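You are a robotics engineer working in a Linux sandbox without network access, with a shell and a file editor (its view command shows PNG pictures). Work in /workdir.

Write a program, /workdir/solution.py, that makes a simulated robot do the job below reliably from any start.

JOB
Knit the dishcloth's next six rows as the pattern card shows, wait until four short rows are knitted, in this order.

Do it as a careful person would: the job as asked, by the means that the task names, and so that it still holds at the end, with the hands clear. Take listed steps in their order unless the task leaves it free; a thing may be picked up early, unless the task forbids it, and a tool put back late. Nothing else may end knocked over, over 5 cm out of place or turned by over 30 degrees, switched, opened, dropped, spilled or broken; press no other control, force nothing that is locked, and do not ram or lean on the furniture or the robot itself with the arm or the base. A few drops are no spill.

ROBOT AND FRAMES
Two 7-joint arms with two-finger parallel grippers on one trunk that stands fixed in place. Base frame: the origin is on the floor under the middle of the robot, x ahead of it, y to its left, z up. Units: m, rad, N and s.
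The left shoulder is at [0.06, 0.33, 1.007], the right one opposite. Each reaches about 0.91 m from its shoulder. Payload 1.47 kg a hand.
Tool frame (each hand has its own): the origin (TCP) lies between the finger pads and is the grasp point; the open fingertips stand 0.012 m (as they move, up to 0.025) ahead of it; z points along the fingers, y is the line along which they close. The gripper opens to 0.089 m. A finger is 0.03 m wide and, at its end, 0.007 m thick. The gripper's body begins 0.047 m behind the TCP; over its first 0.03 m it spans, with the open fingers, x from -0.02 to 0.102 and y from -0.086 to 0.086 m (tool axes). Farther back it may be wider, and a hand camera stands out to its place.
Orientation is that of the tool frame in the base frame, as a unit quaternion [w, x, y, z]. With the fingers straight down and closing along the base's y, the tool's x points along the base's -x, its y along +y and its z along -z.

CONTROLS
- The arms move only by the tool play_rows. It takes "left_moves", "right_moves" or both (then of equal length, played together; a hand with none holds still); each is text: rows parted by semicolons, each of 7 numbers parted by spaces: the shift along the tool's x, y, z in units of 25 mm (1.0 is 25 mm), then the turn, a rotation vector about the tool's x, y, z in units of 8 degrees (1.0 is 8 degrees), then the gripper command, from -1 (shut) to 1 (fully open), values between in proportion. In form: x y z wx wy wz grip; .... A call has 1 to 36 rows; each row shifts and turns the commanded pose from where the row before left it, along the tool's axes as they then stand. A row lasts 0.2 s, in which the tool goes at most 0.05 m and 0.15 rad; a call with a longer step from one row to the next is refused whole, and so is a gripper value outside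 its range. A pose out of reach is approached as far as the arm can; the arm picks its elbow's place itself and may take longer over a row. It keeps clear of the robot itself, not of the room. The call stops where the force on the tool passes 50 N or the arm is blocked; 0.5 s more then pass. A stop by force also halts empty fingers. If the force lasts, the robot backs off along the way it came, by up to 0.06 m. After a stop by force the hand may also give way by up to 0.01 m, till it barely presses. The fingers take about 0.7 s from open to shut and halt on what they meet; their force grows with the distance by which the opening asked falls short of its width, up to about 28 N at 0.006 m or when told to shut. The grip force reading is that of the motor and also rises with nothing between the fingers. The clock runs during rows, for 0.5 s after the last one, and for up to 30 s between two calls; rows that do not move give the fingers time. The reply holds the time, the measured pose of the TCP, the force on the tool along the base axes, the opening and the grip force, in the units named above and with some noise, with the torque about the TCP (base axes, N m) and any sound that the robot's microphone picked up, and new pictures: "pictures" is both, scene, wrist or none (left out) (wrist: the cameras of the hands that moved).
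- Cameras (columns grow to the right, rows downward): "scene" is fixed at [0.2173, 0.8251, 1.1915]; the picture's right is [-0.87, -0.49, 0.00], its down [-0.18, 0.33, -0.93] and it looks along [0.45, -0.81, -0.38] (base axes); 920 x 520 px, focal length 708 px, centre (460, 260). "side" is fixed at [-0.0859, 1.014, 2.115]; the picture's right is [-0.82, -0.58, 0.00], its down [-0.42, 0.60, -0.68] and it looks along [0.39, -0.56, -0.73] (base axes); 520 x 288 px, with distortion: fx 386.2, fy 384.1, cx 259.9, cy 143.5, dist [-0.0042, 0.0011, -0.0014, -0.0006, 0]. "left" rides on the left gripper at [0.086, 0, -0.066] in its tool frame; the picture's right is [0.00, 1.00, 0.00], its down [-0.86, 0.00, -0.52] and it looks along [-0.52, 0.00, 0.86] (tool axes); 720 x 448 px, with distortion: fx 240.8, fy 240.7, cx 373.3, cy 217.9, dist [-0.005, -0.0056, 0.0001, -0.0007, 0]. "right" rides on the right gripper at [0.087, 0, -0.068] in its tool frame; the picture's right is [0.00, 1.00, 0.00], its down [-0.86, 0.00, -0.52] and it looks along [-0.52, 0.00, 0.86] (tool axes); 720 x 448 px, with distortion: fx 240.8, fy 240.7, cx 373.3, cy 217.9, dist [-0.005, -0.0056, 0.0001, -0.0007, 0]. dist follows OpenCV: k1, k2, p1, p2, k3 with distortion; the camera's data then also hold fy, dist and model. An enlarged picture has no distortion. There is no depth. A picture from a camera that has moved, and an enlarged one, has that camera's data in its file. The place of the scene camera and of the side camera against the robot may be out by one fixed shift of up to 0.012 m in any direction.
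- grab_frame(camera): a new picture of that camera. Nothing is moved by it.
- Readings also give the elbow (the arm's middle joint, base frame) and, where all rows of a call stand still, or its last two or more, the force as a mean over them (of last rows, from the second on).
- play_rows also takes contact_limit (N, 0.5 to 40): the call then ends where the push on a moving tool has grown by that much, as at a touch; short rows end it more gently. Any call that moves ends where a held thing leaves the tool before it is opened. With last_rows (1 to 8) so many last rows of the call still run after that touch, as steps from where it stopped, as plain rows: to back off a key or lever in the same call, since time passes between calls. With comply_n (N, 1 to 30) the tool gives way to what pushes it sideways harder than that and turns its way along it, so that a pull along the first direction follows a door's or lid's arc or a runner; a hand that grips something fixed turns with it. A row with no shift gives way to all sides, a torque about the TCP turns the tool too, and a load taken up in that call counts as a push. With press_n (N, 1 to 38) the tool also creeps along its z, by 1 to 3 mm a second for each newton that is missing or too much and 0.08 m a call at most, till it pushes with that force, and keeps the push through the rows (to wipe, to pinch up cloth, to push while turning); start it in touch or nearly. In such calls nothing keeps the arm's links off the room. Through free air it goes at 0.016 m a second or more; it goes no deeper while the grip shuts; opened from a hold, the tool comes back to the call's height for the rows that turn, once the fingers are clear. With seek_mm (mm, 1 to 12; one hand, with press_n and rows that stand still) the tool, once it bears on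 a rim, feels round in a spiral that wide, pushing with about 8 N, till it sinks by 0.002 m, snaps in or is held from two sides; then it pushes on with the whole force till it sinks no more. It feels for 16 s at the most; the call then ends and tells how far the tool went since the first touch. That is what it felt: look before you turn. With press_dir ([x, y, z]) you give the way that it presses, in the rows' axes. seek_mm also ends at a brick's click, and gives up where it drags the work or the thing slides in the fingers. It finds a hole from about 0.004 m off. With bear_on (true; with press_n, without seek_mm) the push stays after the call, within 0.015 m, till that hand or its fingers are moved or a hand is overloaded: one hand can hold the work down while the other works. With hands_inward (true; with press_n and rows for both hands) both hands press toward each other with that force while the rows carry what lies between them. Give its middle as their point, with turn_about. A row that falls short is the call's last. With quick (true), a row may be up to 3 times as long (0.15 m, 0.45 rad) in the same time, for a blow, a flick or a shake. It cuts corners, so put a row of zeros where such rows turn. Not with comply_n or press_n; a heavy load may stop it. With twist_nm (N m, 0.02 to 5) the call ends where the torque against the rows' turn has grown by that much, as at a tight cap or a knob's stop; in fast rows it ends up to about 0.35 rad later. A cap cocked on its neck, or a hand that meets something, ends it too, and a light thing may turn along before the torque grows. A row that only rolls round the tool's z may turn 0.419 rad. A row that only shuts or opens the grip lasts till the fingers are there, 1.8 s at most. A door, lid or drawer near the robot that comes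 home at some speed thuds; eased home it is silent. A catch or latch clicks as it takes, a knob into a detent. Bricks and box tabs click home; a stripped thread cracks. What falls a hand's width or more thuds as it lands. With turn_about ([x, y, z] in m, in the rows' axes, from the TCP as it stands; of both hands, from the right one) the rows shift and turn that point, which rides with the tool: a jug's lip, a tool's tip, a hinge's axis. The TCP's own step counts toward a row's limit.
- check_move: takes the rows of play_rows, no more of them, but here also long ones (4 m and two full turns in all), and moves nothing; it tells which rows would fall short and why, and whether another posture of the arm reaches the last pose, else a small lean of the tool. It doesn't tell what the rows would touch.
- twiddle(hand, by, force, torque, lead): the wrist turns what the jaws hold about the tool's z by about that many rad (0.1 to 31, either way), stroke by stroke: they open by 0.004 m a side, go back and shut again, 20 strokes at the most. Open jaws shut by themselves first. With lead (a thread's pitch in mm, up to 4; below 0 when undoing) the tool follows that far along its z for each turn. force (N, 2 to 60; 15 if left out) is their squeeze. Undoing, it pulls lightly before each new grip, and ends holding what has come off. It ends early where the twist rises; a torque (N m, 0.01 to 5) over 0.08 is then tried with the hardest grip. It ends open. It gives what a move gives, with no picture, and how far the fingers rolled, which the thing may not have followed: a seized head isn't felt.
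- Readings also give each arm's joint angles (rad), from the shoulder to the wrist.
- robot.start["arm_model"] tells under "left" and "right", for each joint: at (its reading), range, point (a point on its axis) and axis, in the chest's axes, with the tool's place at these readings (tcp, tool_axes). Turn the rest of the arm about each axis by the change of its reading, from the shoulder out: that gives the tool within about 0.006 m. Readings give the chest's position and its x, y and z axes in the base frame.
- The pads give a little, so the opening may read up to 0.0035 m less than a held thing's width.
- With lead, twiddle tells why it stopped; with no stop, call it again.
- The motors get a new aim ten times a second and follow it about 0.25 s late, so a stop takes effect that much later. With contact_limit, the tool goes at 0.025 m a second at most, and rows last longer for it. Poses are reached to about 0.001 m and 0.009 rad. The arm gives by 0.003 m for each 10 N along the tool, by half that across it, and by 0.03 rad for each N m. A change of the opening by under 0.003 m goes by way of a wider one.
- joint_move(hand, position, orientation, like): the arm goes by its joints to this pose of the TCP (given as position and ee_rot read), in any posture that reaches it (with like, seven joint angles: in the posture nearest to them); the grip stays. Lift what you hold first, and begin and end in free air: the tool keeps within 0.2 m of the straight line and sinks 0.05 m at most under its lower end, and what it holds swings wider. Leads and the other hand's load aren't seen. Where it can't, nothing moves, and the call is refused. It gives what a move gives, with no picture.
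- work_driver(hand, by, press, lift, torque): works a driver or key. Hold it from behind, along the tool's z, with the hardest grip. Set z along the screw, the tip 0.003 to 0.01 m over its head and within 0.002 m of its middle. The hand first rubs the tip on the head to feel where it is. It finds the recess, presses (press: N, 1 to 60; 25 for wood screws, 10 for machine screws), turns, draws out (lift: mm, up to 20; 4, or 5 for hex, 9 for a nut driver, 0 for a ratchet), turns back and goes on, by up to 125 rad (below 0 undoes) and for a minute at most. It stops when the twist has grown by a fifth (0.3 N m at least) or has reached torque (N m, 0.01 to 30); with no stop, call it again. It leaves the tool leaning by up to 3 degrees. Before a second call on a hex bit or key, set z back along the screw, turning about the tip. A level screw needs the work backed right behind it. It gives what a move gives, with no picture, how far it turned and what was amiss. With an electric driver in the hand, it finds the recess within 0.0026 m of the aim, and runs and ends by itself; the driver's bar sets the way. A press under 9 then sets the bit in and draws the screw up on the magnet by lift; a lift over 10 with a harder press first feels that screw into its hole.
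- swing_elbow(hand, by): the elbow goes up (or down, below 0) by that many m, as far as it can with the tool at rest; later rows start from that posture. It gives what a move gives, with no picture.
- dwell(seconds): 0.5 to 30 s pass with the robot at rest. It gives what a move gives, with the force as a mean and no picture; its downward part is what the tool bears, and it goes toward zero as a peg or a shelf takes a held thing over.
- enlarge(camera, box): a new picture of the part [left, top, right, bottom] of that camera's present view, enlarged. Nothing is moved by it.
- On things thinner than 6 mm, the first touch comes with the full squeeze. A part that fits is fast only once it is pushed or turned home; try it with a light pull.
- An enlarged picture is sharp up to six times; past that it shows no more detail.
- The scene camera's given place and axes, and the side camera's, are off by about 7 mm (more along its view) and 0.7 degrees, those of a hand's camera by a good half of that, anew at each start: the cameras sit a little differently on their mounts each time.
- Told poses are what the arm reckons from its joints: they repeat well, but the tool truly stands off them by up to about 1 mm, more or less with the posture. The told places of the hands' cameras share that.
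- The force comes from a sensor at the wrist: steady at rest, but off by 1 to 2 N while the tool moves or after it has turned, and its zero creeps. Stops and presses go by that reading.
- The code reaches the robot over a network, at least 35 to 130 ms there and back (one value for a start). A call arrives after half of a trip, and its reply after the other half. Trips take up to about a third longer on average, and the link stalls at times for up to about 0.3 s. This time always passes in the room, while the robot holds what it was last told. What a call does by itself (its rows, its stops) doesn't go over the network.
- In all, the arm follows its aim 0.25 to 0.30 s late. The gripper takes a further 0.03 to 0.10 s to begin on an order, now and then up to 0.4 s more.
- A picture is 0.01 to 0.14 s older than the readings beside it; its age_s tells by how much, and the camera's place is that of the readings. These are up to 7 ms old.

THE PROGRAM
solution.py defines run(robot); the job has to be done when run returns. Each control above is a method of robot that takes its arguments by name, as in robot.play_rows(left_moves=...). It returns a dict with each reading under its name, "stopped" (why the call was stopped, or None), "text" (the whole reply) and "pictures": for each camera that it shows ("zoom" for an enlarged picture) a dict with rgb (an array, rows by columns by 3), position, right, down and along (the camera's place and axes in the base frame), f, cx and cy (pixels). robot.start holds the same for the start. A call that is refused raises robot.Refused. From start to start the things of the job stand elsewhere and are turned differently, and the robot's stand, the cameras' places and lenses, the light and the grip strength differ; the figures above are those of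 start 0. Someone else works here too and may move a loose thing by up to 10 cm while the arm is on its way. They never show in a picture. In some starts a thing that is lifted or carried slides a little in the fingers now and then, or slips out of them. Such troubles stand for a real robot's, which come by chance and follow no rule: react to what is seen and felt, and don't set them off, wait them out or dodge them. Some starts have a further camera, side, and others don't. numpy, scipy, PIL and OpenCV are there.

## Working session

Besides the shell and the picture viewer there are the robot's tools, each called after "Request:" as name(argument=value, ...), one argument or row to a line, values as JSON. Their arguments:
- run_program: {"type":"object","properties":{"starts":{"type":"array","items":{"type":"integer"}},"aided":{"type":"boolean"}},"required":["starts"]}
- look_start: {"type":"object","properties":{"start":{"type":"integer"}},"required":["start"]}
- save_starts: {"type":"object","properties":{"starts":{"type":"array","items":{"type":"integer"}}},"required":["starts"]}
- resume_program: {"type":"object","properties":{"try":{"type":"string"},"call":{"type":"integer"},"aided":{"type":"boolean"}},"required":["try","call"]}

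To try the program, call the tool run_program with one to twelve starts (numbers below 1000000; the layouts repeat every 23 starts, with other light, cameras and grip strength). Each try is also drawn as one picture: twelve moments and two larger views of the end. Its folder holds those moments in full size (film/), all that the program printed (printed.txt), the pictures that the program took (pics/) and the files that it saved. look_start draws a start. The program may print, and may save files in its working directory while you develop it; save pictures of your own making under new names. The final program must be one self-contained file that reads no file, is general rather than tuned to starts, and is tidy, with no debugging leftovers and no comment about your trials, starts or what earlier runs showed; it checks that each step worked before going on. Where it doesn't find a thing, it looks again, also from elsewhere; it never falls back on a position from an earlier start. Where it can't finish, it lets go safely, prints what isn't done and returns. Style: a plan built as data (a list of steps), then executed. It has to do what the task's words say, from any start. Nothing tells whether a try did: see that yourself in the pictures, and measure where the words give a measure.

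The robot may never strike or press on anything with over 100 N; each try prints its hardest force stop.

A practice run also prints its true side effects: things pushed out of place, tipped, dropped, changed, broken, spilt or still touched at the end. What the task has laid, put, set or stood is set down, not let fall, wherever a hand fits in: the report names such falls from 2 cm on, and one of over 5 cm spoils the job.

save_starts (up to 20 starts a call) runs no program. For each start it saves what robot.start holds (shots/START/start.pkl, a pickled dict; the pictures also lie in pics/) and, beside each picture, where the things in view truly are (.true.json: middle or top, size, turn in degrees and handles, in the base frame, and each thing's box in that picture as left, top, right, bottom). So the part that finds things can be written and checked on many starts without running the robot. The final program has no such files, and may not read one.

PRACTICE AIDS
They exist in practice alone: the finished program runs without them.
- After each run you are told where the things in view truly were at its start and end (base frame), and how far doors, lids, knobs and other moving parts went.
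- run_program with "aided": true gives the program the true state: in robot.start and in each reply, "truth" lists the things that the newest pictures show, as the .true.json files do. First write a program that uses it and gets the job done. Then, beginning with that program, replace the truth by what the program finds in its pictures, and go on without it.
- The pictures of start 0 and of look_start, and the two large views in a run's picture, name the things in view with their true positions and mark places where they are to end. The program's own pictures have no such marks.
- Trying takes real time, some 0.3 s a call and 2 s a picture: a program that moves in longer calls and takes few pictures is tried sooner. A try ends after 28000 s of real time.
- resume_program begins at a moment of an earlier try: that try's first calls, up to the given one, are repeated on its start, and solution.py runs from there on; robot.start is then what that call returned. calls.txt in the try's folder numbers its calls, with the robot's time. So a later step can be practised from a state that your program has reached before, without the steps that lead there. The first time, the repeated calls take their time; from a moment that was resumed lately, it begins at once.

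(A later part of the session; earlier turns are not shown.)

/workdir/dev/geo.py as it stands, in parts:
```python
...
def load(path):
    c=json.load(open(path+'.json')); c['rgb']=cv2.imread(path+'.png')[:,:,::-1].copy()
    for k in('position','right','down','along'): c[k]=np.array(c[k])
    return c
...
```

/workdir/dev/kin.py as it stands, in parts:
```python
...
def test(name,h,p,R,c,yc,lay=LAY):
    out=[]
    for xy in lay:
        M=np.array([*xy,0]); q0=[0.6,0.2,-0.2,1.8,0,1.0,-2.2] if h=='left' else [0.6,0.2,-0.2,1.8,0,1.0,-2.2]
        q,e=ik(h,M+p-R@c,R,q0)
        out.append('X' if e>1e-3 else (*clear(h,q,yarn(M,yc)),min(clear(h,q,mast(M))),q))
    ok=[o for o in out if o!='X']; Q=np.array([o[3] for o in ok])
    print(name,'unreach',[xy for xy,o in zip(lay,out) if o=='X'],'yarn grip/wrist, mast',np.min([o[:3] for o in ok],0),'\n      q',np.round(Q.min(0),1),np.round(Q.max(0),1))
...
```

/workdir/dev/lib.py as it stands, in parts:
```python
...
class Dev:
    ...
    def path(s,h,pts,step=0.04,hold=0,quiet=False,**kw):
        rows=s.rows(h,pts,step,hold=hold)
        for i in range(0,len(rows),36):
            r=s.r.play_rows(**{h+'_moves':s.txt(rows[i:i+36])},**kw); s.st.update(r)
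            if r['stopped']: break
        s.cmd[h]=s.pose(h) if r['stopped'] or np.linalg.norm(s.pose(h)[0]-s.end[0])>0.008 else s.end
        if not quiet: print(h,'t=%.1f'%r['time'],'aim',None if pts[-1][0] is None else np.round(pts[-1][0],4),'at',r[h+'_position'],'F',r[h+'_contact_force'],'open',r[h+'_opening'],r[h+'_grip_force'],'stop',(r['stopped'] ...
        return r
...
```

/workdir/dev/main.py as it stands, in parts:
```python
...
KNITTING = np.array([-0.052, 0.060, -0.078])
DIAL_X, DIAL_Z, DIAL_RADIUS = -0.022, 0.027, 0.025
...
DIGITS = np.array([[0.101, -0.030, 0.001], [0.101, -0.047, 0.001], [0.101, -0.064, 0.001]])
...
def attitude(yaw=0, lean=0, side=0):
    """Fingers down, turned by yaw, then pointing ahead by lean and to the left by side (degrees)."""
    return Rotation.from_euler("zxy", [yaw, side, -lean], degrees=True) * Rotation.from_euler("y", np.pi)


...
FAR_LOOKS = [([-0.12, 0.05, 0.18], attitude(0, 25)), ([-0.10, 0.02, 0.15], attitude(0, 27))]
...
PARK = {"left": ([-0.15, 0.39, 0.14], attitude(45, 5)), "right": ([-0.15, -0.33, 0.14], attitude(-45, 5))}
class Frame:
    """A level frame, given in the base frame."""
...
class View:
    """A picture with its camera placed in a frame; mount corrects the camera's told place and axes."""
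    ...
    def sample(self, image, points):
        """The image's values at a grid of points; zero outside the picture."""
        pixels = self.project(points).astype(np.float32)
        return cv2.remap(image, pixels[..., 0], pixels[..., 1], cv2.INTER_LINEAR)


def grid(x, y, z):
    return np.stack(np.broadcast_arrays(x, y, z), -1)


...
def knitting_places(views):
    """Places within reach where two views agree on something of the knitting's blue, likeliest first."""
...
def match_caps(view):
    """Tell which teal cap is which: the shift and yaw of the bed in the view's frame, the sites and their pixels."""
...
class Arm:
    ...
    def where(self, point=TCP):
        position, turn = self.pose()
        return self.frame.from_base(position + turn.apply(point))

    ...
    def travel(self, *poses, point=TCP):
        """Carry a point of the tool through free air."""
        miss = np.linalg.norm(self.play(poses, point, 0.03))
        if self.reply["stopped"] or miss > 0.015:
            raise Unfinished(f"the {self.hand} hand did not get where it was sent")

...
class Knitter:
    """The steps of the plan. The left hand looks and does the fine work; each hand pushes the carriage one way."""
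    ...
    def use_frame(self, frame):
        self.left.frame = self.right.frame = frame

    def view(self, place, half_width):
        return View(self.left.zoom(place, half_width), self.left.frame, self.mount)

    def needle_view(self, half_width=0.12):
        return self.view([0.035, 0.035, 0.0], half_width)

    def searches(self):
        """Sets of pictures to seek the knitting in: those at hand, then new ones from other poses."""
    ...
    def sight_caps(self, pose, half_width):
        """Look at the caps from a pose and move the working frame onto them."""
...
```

```bash
cd /workdir; ls runs/012_start0; cut -c1-190 runs/012_start0/log.txt | sed 's/  */ /g' | head -120; grep real runs/012_start0/log.txt | tr '\n' ' '
```

```text
calls.txt
film
film.png
log.txt
pics
printed.txt
solution.py
views.pkl
STEP find_machine {}
knitting_places view -1 [array([634. , -0.3, 705.7]), array([586.5, 32.5, 778.3]), array([610.8, -31.2, 743. ])]
 l t=1.9 go [-227.4 260.2 300.5] miss [-0.1 -0.1 0. ] F [ 0. 0.1 -0.1] q [ 1.1 -0.3 -0.7 1.9 -0.2 1.4 -2.7] ez 1.30 
 r t=3.7 go [-202.2 -249.3 222.6] miss [0. 0. 0.] F [ 0.1 0.1 -0.1] q [ 1.3 -0.4 -1.1 2.1 -0.4 1.3 -2.8] ez 1.28 
 r t=6.1 go [-150. -330. 140.] miss [ 0. -0.2 0.4] F [ 0.5 0.1 -1.1] q [ 1.6 -0.2 -1.7 2.2 -0.2 0.9 -2.3] ez 1.30 
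 l t=8.9 go [-120. 50. 180.] miss [-0.1 0.9 -0.3] F [0.3 0.5 0.1] q [ 1.2 0.3 -0.6 1.9 -0.2 0.7 -2.4] ez 1.28 
match_caps view 0 (array([-0.8, 11.6, 15. ]), np.float64(-0.44), 23)
 l t=11.2 go [ 0. 35. 70.] miss [ 0.5 -0.2 0.5] F [ 0.1 0.5 -0.1] q [ 0.9 0.7 -0.4 1.5 0.1 0.6 -2.6] ez 1.19 
match_caps view 1 (array([-1.4, 0.2, 2. ]), np.float64(-0.12), 20)
 l t=14.3 go [-20. 30. 80.] miss [-0.1 -0.3 -0.2] F [0.4 0.4 0.1] q [ 1. 0.8 -0.6 1.4 0.3 0.8 -1.6] ez 1.19 
match_caps view 2 (array([-6.3, 7.4, -4. ]), np.float64(0.0), 12)
 l t=17.5 go [-60. 50. 140.] miss [-0.4 -0.1 0.3] F [0.3 0.3 0.3] q [ 1. 0.4 -0.5 1.8 -0. 0.6 -2.5] ez 1.26 
match_caps view 3 (array([ 6.8, -7.9, 2. ]), np.float64(0.02), 20)
adjust view 3 (array([673.8, -51.1, 800.5]), np.float64(0.23), array([ -2.4, -8.2, -9. , -10.6, 3.4, -10.7]), np.float64(0.3))
 l t=18.9 go [-60. 50. 140.] miss [-0.3 0.8 -0.3] F [ 0.1 0.2 -0.1] q [ 1.1 0.4 -0.6 1.8 -0. 0.7 -2.5] ez 1.25 
read_needles view 4 rrrrrroooooooooooooowrrrrr
 l t=20.1 go [-60. 50. 140.] miss [ 0.3 -0.1 -0.5] F [0. 0.4 0. ] q [ 1.1 0.4 -0.6 1.7 -0. 0.7 -2.5] ez 1.25 
read_carriage view 5 276.8
 real 34 s
STEP needles_out {'count': 1}
 elbow left [ 162.9 198.1 1252.9] [ 169.2 206. 1254.9] tool moved [-0.1 0. 0.2] [ 1. 0.4 -0.5 1.7 -0.1 0.7 -2.5] 21.2
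 l t=23.2 go [30. 94.2 30. ] miss [ 0.4 -0.1 0.6] F [ 0.1 0.2 -0.2] q [ 0.8 0.7 -0.4 1.6 -0. 0.4 -2.6] ez 1.20 
 l t=26.1 feel [55.3 94.2 8. ] miss [ 0.2 -0. 0.4] F [-0.1 0.2 0.2] q [ 0.7 0.8 -0.3 1.5 0. 0.5 -2.6] ez 1.18 
 l t=28.5 feel [55.3 94.2 -5.5] miss [ 0. -0. -0.1] F [ 0. 0. -0.1] q [ 0.7 0.8 -0.3 1.5 0. 0.4 -2.6] ez 1.17 
 l t=34.9 feel [ 2.5 94.2 -5.5] miss [2.6 0.3 1.3] F [2.9 0. 1.2] q [ 0.8 0.7 -0.4 1.7 -0. 0.3 -2.6] ez 1.20 
 l t=36.7 go [ 0. 94.2 50. ] miss [-1.8 -0.3 -1. ] F [ 0. -0.3 -0.2] q [ 0.8 0.6 -0.4 1.7 -0.1 0.4 -2.6] ez 1.23 
 l t=38.5 go [-60. 50. 140.] miss [-0.1 -0.2 -0.8] F [-0.2 -0.1 0. ] q [ 1. 0.4 -0.4 1.7 -0.1 0.7 -2.5] ez 1.25 
read_needles view 6 rrrrrrooooooooooooooorrrrr
 real 41 s
STEP set_lever {'mark': 'II'}
 l t=43.5 go [ 1. 154.8 40. ] miss [-0.1 0.2 0.1] F [0.3 0.5 0.1] q [ 0.9 1. -0.7 1.2 0.1 1.2 -1.1] ez 1.14 
 l t=45.5 feel [ 1. 169.8 32. ] miss [-0.2 0.2 0. ] F [ 0.1 -0.1 0.1] q [ 0.9 0.9 -0.7 1.2 0.1 1.2 -1.1] ez 1.15 
 l t=48.3 feel [ 1. 179.8 17. ] miss [-0.5 -0.1 -0.2] F [ 0. 0.1 -0.1] q [ 1. 1. -0.7 1.3 0.1 1.1 -1.1] ez 1.14 
 l t=53.9 feel [-21.5 179.8 17. ] miss [3.3 0.3 1.4] F [ 4.4 -0.2 0. ] q [ 1. 0.9 -0.7 1.4 0.1 1.1 -1.1] ez 1.16 ['heard: click']
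 l t=55.7 feel [-12. 180. 18.4] miss [-1.5 0.3 -0.6] F [-0.2 0. 0. ] q [ 1. 0.9 -0.7 1.4 0.1 1.1 -1.1] ez 1.16 
 l t=57.1 go [-12. 154.8 45. ] miss [-0.6 -0.3 0.2] F [ 0.2 0.1 -0.2] q [ 1. 0.9 -0.7 1.2 0.1 1.2 -1.1] ez 1.15 
 l t=58.9 go [-40. 50. 70.] miss [-0.4 0.4 0.5] F [-0.4 0. 0. ] q [ 1.1 0.7 -0.7 1.5 0.1 0.9 -1.3] ez 1.20 
 l t=62.1 go [-60. 50. 140.] miss [ 0.8 -0.3 -0.1] F [-0.3 -0.7 -0.3] q [ 1. 0.4 -0.4 1.7 -0.1 0.7 -2.5] ez 1.25 
read_carriage view 7 276.5
 real 31 s
STEP knit {'way': 'across', 'row': 30}
 l t=66.2 go [-150. 390. 140.] miss [-0.5 0.3 -0.6] F [-0.4 -0.6 -0.1] q [ 0.6 -0.1 -0.7 2.2 -0.1 0.9 -2.3] ez 1.30 
 l t=68.3 go [-94. 388.5 50. ] miss [ 0. -0.5 -0. ] F [-0.5 -0.3 0. ] q [-0.1 0.2 -0. 2.2 0.7 0.7 -3.1] ez 1.28 
 l t=71.0 feel [-94. 388.5 14. ] miss [ 0.2 0. -0.6] F [-0.1 0.1 0.1] q [-0.4 0.3 0.3 2.2 0.6 0.6 -3.1] ez 1.27 
 l t=91.2 feel [-94. -93. 14.] miss [-0.6 2.2 -0.4] F [-0.1 2.9 1.6] q [ 0.6 0.6 0.1 1.7 0.1 0.4 -1.8] ez 1.21 
 l t=92.8 go [-94. -75.8 60. ] miss [-1. -1.5 -1.5] F [ 0.1 -0.1 0.2] q [ 0.6 0.5 0.1 1.7 0.1 0.5 -1.8] ez 1.23 
 l t=95.0 go [-150. 80. 140.] miss [0.6 0. 0. ] F [ 0.2 -0.2 -0.3] q [ 0.5 0.2 0.1 1.9 -0.2 0.9 -2.2] ez 1.28 
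 l t=96.8 go [-60. 50. 140.] miss [-0.4 -0.5 0.3] F [-0.1 -0.3 0.1] q [ 0.6 0.4 0. 1.7 -0.4 0.7 -2.3] ez 1.26 
read_carriage view 8 -183.7
 l t=98.1 go [-60. 50. 140.] miss [0.4 0.2 0.3] F [ 0.2 -0.3 -0.1] q [ 0.6 0.4 0. 1.7 -0.4 0.7 -2.3] ez 1.26 
read_needles view 9 rrrrrrwwwwwwwwwwwwwwwrrrrr
 real 88 s
STEP knit {'way': 'back', 'row': 31}
 l t=102.3 go [-150. 390. 140.] miss [0.4 0.6 0.4] F [ 0.4 -0.3 0. ] q [ 0.2 -0.1 -0.2 2.2 -0. 0.9 -2.4] ez 1.30 
 r t=104.1 go [ -94. -295.7 50. ] miss [-0.5 1.1 -0.8] F [ 0.9 0.2 -1.6] q [ 1.8 -0.6 -1.9 2.2 -0.3 0.6 -2.4] ez 1.24 
 r t=106.7 feel [ -94. -295.7 14. ] miss [ 0.3 -0.4 0.3] F [-0.1 0. 0.1] q [ 1.9 -0.6 -2. 2.2 -0.3 0.5 -2.4] ez 1.23 
 r t=126.9 feel [-94. 184. 14.] miss [ 2.2 -2.5 -0.3] F [ 1.1 -3. 1.4] q [ 3. -0.9 -2.2 1.6 -1. 0.6 -1.1] ez 1.15 
 r t=128.6 go [-94. 166.5 60. ] miss [-2.2 2.6 -0.2] F [ 0.1 -0.1 -0.1] q [ 2.9 -0.9 -2.1 1.7 -1. 0.7 -1.2] ez 1.17 
 r t=133.4 go [-150. -330. 140.] miss [ 0.8 -1.4 -1.8] F [-0.5 0. 0.4] q [ 1.5 -0.7 -1.4 2.1 -0.8 1.2 -1.9] ez 1.23 
 l t=136.6 go [-150. 80. 140.] miss [-0.1 -0.5 1. ] F [ 0.4 -0.4 0. ] q [ 0.5 0.2 0.1 1.9 -0.2 0.9 -2.2] ez 1.28 
 l t=138.4 go [-60. 50. 140.] miss [-0.1 -0.6 -0.2] F [ 0.2 -0.3 -0.2] q [ 0.6 0.4 0. 1.7 -0.4 0.7 -2.3] ez 1.26 
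read_carriage view 11 271.8
 l t=139.7 go [-60. 50. 140.] miss [-0.1 0.7 -0.5] F [ 0.2 -0.3 -0.1] q [ 0.6 0.4 0. 1.7 -0.4 0.7 -2.3] ez 1.26 
read_needles view 12 rrrrrrwwwwwwwwwwwwwwwrrrrr
 real 79 s
STEP set_lever {'mark': 'I'}
 l t=144.8 go [-12. 149.8 40. ] miss [ 0.2 -0.6 -0.3] F [0.5 0.4 0.3] q [ 0.8 0.8 -0.3 1.2 -0.2 1.2 -0.9] ez 1.17 
 l t=146.8 feel [-12. 164.8 32. ] miss [ 0.5 -0.1 -0.1] F [ 0.1 -0.2 0.1] q [ 0.7 0.8 -0.3 1.3 -0.3 1.2 -0.9] ez 1.17 
 l t=149.6 feel [-12. 174.8 17. ] miss [-0.3 -0.3 0.3] F [0. 0. 0.] q [ 0.7 0.8 -0.3 1.3 -0.3 1.1 -0.9] ez 1.17 
 l t=155.2 feel [ 10.5 174.8 17. ] miss [-2.4 -0.7 -1.2] F [-6.3 0.1 0.6] q [ 0.7 0.9 -0.3 1.2 -0.2 1.2 -0.9] ez 1.15 ['heard: click']
 l t=157.1 feel [ 1. 174. 15.8] miss [3.5 0.3 0.7] F [ 0. -0.2 0. ] q [ 0.7 0.9 -0.3 1.2 -0.3 1.1 -0.9] ez 1.16 
 l t=158.5 go [ 1. 149.8 45. ] miss [-0.9 0.3 -0.1] F [ 0. -0.1 -0.1] q [ 0.7 0.9 -0.3 1.1 -0.2 1.2 -0.9] ez 1.16 
 l t=160.3 go [-40. 50. 70.] miss [-0.5 -0.4 0.7] F [-0.3 0. 0.3] q [ 0.8 0.6 -0.2 1.5 -0.3 0.9 -1.1] ez 1.21 
 l t=163.5 go [-60. 50. 140.] miss [0.9 0.1 0.5] F [-0.2 -0.7 -0.4] q [ 0.6 0.4 0. 1.7 -0.4 0.7 -2.3] ez 1.26 
read_carriage view 14 271.8
 real 31 s
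STEP needles_out {'count': 2}
 l t=166.5 go [30. 4.5 30. ] miss [ 0. -0.2 -0.1] F [-0.3 -0.7 -0.3] q [ 0.6 0.8 -0. 1.3 -0.4 0.6 -2.3] ez 1.17 
 l t=169.3 feel [55.3 4.5 8. ] miss [-0.5 0.3 -0.2] F [-0.1 -0.2 0. ] q [ 0.6 0.9 0. 1.2 -0.4 0.7 -2.3] ez 1.14 
 l t=171.7 feel [55.3 4.5 -5.5] miss [ 0. -0. 0.2] F [0. 0.1 0.1] q [ 0.6 1. 0. 1.2 -0.4 0.6 -2.3] ez 1.13 
 l t=178.1 feel [ 2.5 4.5 -5.5] miss [ 2.3 -0. 1. ] F [2.6 0.2 1.8] q [ 0.6 0.8 -0.1 1.4 -0.5 0.5 -2.2] ez 1.18 
 l t=179.9 go [ 0. 4.5 50. ] miss [-1.2 0.2 -1.1] F [ 0.1 -0.1 -0.3] q [ 0.6 0.7 -0. 1.5 -0.4 0.6 -2.2] ez 1.20 
 l t=181.8 go [-60. 50. 140.] miss [ 0.1 0.3 -0.3] F [-0.2 -0.3 -0.3] q [ 0.6 0.4 0. 1.7 -0.4 0.7 -2.3] ez 1.26 
read_needles view 15 rrrrrroowwwwwwwwwwwwwrrrrr
 real 35 s
STEP knit {'way': 'across', 'row': 32}
 l t=185.8 go [-150. 390. 140.] miss [ 1.7 -0.5 1.4] F [-0.1 -0.1 -0.1] q [ 0.2 -0. -0.2 2.2 -0. 0.9 -2.4] ez 1.30 
 l t=187.7 go [-94. 383.8 50. ] miss [0.7 0.3 0.1] F [-0.7 0.1 0. ] q [-0.1 0.2 -0.1 2.2 0.7 0.7 -3.1] ez 1.29 
 l t=190.3 feel [-94. 383.8 14. ] miss [-0.4 -0.6 0. ] F [ 0.3 -0.1 0. ] q [-0.4 0.3 0.2 2.2 0.6 0.6 -3.1] ez 1.27 
 l t=210.3 feel [-94. -93. 14.] miss [0.1 1.3 0.3] F [-0.7 3.1 0.9] q [ 0.6 0.6 0.1 1.7 0.1 0.4 -1.8] ez 1.21 
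 l t=211.9 go [-94. -76.7 60. ] miss [ 0.4 -1.4 0.7] F [-0.2 0.2 -0.1] q [ 0.6 0.5 0.1 1.7 0.2 0.5 -1.9] ez 1.23 
 l t=214.1 go [-150. 80. 140.] miss [-0.3 0. 0.3] F [ 0.3 -0.3 -0.3] q [ 0.6 0.2 0.1 1.9 -0.1 0.9 -2.2] ez 1.28 
 l t=215.9 go [-60. 50. 140.] miss [-0. -0. -0.3] F [ 0.2 -0.2 -0.3] q [ 0.6 0.4 0. 1.7 -0.4 0.7 -2.3] ez 1.26 
read_carriage view 16 -184.7
 l t=217.2 go [-60. 50. 140.] miss [-0.1 -0.1 -0.3] F [ 0.5 -0.2 -0.3] q [ 0.6 0.4 0. 1.7 -0.4 0.7 -2.3] ez 1.26 
read_needles view 17 rrrrrroowwwwwwwwwwwwwrrrrr
 real 75 s
STEP knit {'way': 'back', 'row': 33}
 l t=221.4 go [-150. 390. 140.] miss [-2. -0.4 -0.6] F [ 0.1 -0.2 -0.2] q [ 0.2 -0.1 -0.2 2.2 -0. 0.9 -2.4] ez 1.30 
 elbow right [ 105.1 -519.9 1230.9] [ 98.1 -440.1 1281. ] tool moved [ 0.1 -0. -0.1] [ 1.4 -0.4 -1.5 2.2 -0.5 1. -2.1] 222.6
 r t=224.4 go [ -94. -296.7 50. ] miss [-0.1 -0.1 0.1] F [-0.3 0. -0.2] q [ 1.7 -0.7 -1.8 2.2 -0.5 0.7 -2.3] ez 1.22 
 r t=227.0 feel [ -94. -296.7 14. ] miss [0.1 0.1 0. ] F [ 0. 0. -0.2] q [ 1.8 -0.8 -1.9 2.2 -0.5 0.6 -2.3] ez 1.21 
 r t=247.2 feel [-94. 184. 14.] miss [ 1.6 -3.1 -1.2] F [ 2.1 -2.9 1.7] q [ 3.1 -0.9 -2.2 1.6 -1. 0.6 -1.2] ez 1.16 
 r t=248.8 go [-94. 165.9 60. ] miss [-2.2 2.5 -1.4] F [0.1 0.2 0.1] q [ 3. -0.8 -2.1 1.7 -0.9 0.7 -1.2] ez 1.18 
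 r t=253.6 go [-150. -330. 140.] miss [ 1. 0.3 -0.6] F [-0.4 0.3 0.9] q [ 1.5 -0.7 -1.4 2.1 -0.8 1.2 -1.9] ez 1.23 
 l t=256.8 go [-150. 80. 140.] miss [-0.4 -0.1 1.1] F [ 0.2 -0.3 -0.1] q [ 0.6 0.2 0.1 1.9 -0.1 0.9 -2.2] ez 1.28 
 l t=258.6 go [-60. 50. 140.] miss [ 0.4 -0. -0.5] F [ 0.1 -0.2 -0.4] q [ 0.6 0.4 0. 1.7 -0.4 0.7 -2.3] ez 1.26 
read_carriage view 19 271.3
 l t=260.0 go [-60. 50. 140.] miss [ 0.2 -0.1 -0.5] F [ 0.1 -0.2 -0.3] q [ 0.6 0.4 0. 1.7 -0.4 0.7 -2.3] ez 1.26 
read_needles view 20 rrrrrroowwwwwwwwwwwwwrrrrr
 real 100 s
STEP needles_out {'count': 2}
 l t=263.1 go [30. 17.4 30. ] miss [ 0.2 -0.1 0.7] F [ 0.3 -0.1 -0.6] q [ 0.6 0.8 -0. 1.4 -0.4 0.6 -2.3] ez 1.18 
 l t=265.9 feel [55.3 17.4 8. ] miss [-0.4 -0.5 0.1] F [0.1 0. 0.2] q [ 0.6 0.9 -0. 1.2 -0.4 0.6 -2.3] ez 1.15 
 l t=268.3 feel [55.3 17.4 -5.5] miss [-0.2 0.2 0.6] F [-0.1 0.2 0.3] q [ 0.6 0.9 -0. 1.2 -0.4 0.6 -2.3] ez 1.14 
 l t=274.7 feel [ 2.5 17.4 -5.5] miss [2. 0.9 1.7] F [ 3.7 -0.3 0.7] q [ 0.6 0.8 -0.1 1.5 -0.5 0.5 -2.2] ez 1.18 
 l t=276.5 go [ 0. 17.4 50. ] miss [-1.4 -0.8 -1.2] F [ 0. 0. -0.3] q [ 0.6 0.7 -0. 1.5 -0.4 0.6 -2.2] ez 1.20 
 l t=278.3 go [-60. 50. 140.] miss [-0.2 0.4 -0.5] F [-0.2 0.1 -0.1] q [ 0.6 0.4 0. 1.7 -0.4 0.7 -2.3] ez 1.26 
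read_needles view 22 rrrrrroooowwwwwwwwwwwrrrrr
 real 45 s
   real 34 s    real 41 s    real 31 s    real 88 s    real 79 s    real 31 s    real 35 s    real 75 s    real 100 s    real 45 s    real 116 s    real 93 s    real 7 s 
```

View /workdir/runs/012_start0/film.png

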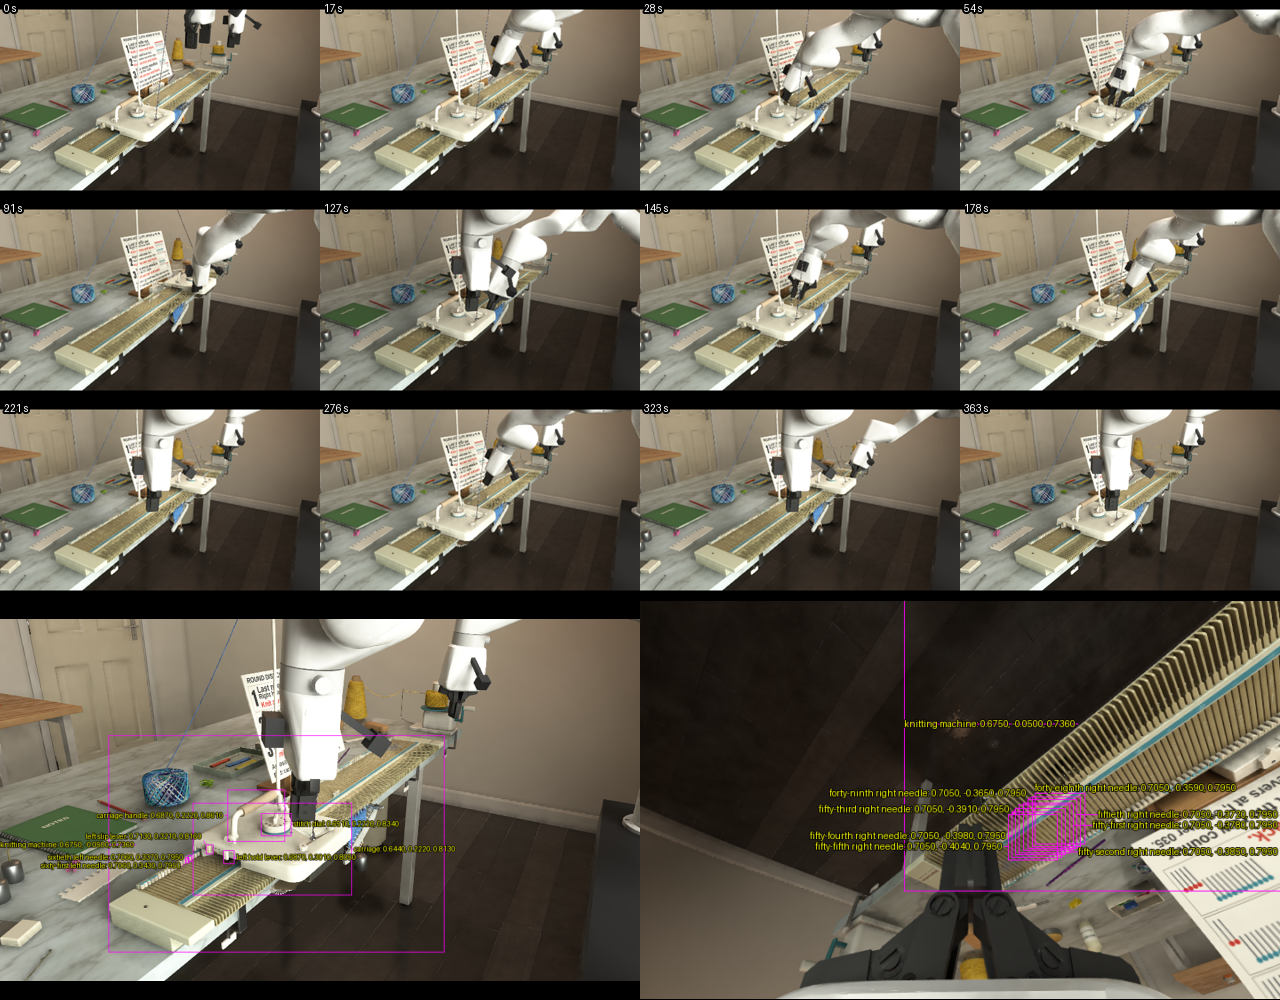

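```bash
cd /workdir && cat > dev/vw.py <<'EOF'
import sys,pickle,glob; sys.path.insert(0,'/workdir/dev')
from main import *
MS=[(.675,-.05),(.575,0),(.625,.1),(.625,-.05),(.575,-.1),(.575,.05),(.625,-.05),(.625,.05),(.675,-.05),(.625,-.05),(.675,.05),(.625,-.05)]
def rundir(n): return glob.glob('/workdir/runs/%03d_*'%int(n))[0]
def views(n):
    V=pickle.load(open(rundir(n)+'/views.pkl','rb'))
    for v in V:
        v['picture']['rgb']=cv2.imdecode(v['png'],1); v['view']=View(v['picture'],Frame(v['origin'],v['yaw']),v['mount'])
    return V
def sheet(ims,cols,out,sc=1):
    ims=list(ims); ims+=[np.zeros_like(ims[0])]*(-len(ims)%cols)
    W=np.vstack([np.hstack(ims[i:i+cols]) for i in range(0,len(ims),cols)])
    cv2.imwrite(out,cv2.resize(W[:,:,::-1],None,fx=sc,fy=sc,interpolation=cv2.INTER_AREA))
if __name__=='__main__':
    V=views(sys.argv[1]); sheet([V[int(i)]['picture']['rgb'] for i in sys.argv[4:]],int(sys.argv[2]),'/workdir/pics/a.png',float(sys.argv[3]))
EOF
python dev/vw.py 12 3 0.8 0 1 2 3 5 8 10 -2 -1
```

```text
(no output)
```

View /workdir/pics/a.png

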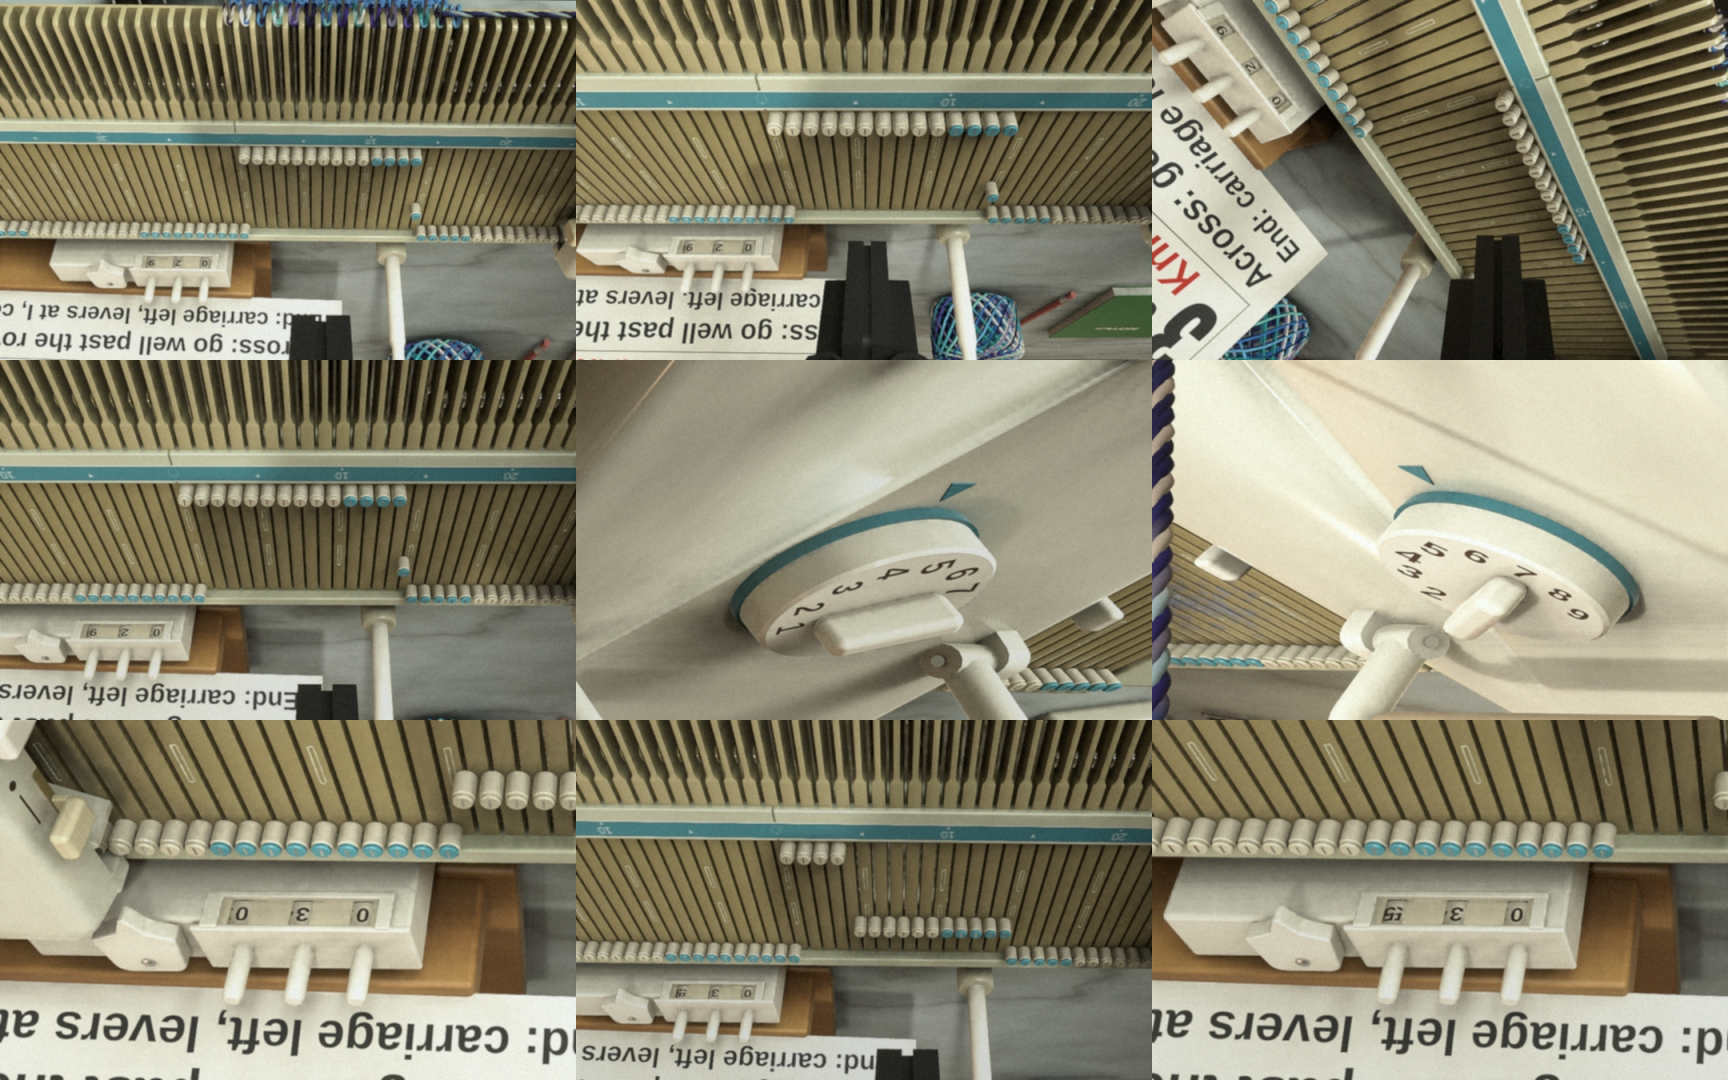

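```bash
cd /workdir && ls runs/012_start0/pics | tail -5; python - <<'EOF'
import json,glob
names={}
for f in glob.glob('shots/*/pics/*.true.json')+glob.glob('runs/*/pics/*.true.json'):
    for t in json.load(open(f))['things']:
        if 'needle' not in t['name'] and 'latch' not in t['name']: names[t['name']]=t
for n,t in names.items(): print(n,t.get('now'),t.get('shut_open'))
import sys; sys.path.insert(0,'dev')
from vw import *
V=[v for v in views(12) if v['hw']==0.04]
ims=[]
for v in V:
    w=v['view']; ims.append(w.sample(np.asarray(w.picture['rgb']),grid(0.101,np.arange(-.02,-.075,-.0001)[None],np.arange(.012,-.006,-.0001)[:,None])))
sheet(ims,2,'pics/a.png')
EOF
```

```text
155_zoom.png
157_zoom.json
157_zoom.png
158_zoom.json
158_zoom.png
knitting machine None None
stitch dial 120.0 [0.0, 240.0]
carriage handle 0.0 [0.0, 80.0]
carriage -0.276 [-0.44, 0.44]
right hold lever 0.0 [0.0, 0.013]
right slip lever 0.0 [0.0, 0.013]
left hold lever 0.0 [0.0, 0.013]
left slip lever 0.0 [0.0, 0.013]
```

View /workdir/pics/a.png

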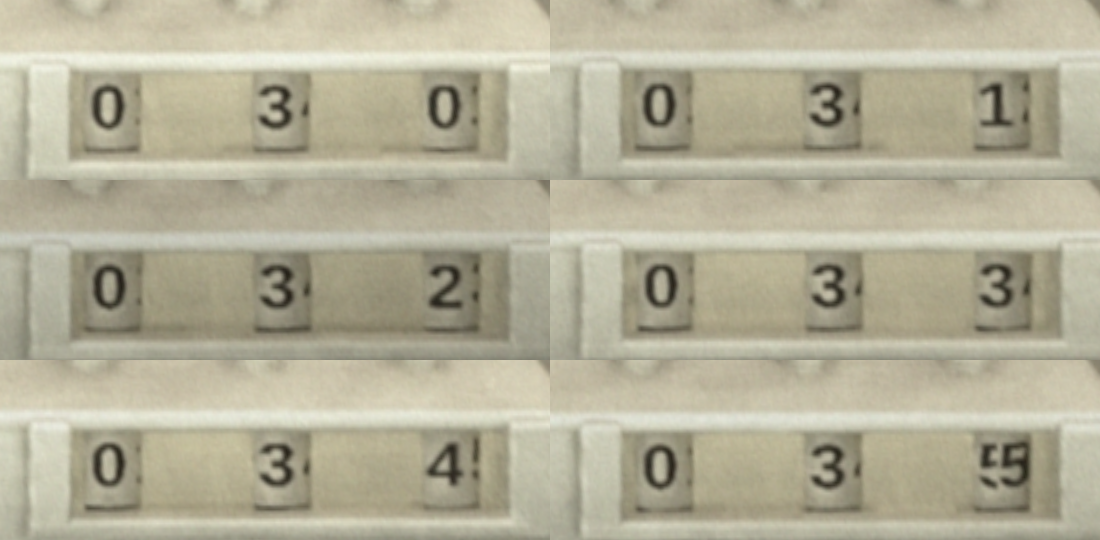

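```bash
cd /workdir && cat > dev/c1.py <<'EOF'

CAL=[([0.0,0.035,0.07],(0,25,0)),([0.01,0.02,0.07],(0,25,30)),([0.01,0.05,0.08],(50,20,15)),([0.02,0.09,0.09],(85,15,8)),([0.02,0.07,0.07],(60,25,-10)),([0.0,0.05,0.07],(25,27,-28)),([0.03,0.03,0.04],(0,28,0)),([-0.06,0.05,0.14],(0,24,0))]
def run(robot):
    k=Knitter(robot)
    p=knitting_places([View(x,Frame()) for x in next(k.searches())])[0]
    k.use_frame(Frame(p-KNITTING))
    for arm in (k.left,k.right):
        x,y,z=arm.where(); arm.travel(([min(x,-0.15),y,max(z,0.14)],None))
    k.right.travel(PARK['right'])
    k.sight_caps(FAR_LOOKS[0],0.16)
    for p,a in CAL:
        k.left.travel((p,attitude(*a))); match_caps(k.needle_view(0.125))
    k.view([DIAL_X,0.276,DIAL_Z],0.07); k.view(DIGITS[1],0.04)
EOF
cat dev/main.py dev/hooks.py dev/c1.py > solution.py
cat > dev/t1.py <<'EOF'
from kin import *
from main import attitude
O=np.array([-0.002,0,0.804]); Z=np.zeros(3)
exec(open('c1.py').read().split('def run')[0])
for p,a in CAL: test(str((p,a)),'left',O+p,attitude(*a).as_matrix(),Z,.276)
EOF
cd dev; python t1.py
```

```text
([0.0, 0.035, 0.07], (0, 25, 0)) unreach [] yarn grip/wrist, mast [85  3 73] 
      q [ 0.5  0.2 -0.2  1.4 -0.5  0.3 -2.7] [ 0.8  0.8 -0.1  2.2 -0.2  0.7 -2.1]
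([0.01, 0.02, 0.07], (0, 25, 30)) unreach [(0.675, -0.1), (0.725, 0)] yarn grip/wrist, mast [163  95  72] 
      q [ 0.7  0.5 -0.3  0.5 -0.7  1.  -2.3] [ 1.   1.2 -0.2  1.7 -0.4  1.5 -1.9]
([0.01, 0.05, 0.08], (50, 20, 15)) unreach [] yarn grip/wrist, mast [92 11 49] 
      q [ 0.7  0.3 -0.4  0.9 -0.5  0.7 -1.7] [ 0.9  1.  -0.2  2.  -0.2  1.2 -1.2]
([0.02, 0.09, 0.09], (85, 15, 8)) unreach [] yarn grip/wrist, mast [ 58 -24  21] 
      q [ 0.6  0.2 -0.4  1.  -0.3  0.7 -1.4] [ 0.9  0.9 -0.3  2.   0.1  1.1 -0.9]
([0.02, 0.07, 0.07], (60, 25, -10)) unreach [] yarn grip/wrist, mast [39 -9 35] 
      q [ 0.4  0.2 -0.2  1.5 -0.1  0.2 -2.2] [ 0.8  0.7 -0.2  2.3  0.4  0.5 -1.5]
([0.0, 0.05, 0.07], (25, 27, -28)) unreach [] yarn grip/wrist, mast [ 40 -21  72] 
      q [-0.6  0.3  0.2  1.6  0.4 -0.1 -3.1] [ 0.4  0.7  1.1  2.4  0.7  0.3 -2.8]
([0.03, 0.03, 0.04], (0, 28, 0)) unreach [] yarn grip/wrist, mast [110  -5  50] 
      q [ 0.5  0.3 -0.3  1.2 -0.6  0.2 -2.6] [ 0.9  0.9 -0.2  2.1 -0.2  0.6 -2. ]
([-0.06, 0.05, 0.14], (0, 24, 0)) unreach [] yarn grip/wrist, mast [45 66 80] 
      q [ 0.6 -0.1 -0.2  1.6 -0.5  0.5 -2.6] [ 0.9  0.5 -0.1  2.3 -0.2  0.8 -2.1]
```

```bash
cd /workdir && sed -i 's/(\[0.02,0.09,0.09\],(85,15,8))/([0.01,0.09,0.08],(85,20,8))/; s/(\[0.01,0.02,0.07\],(0,25,30))/([0.0,0.05,0.07],(0,25,25))/; s/(\[0.0,0.05,0.07\],(25,27,-28))/([0.0,0.04,0.07],(35,24,-25))/' dev/c1.py && cat dev/main.py dev/hooks.py dev/c1.py > solution.py
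```

```text
(no output)
```

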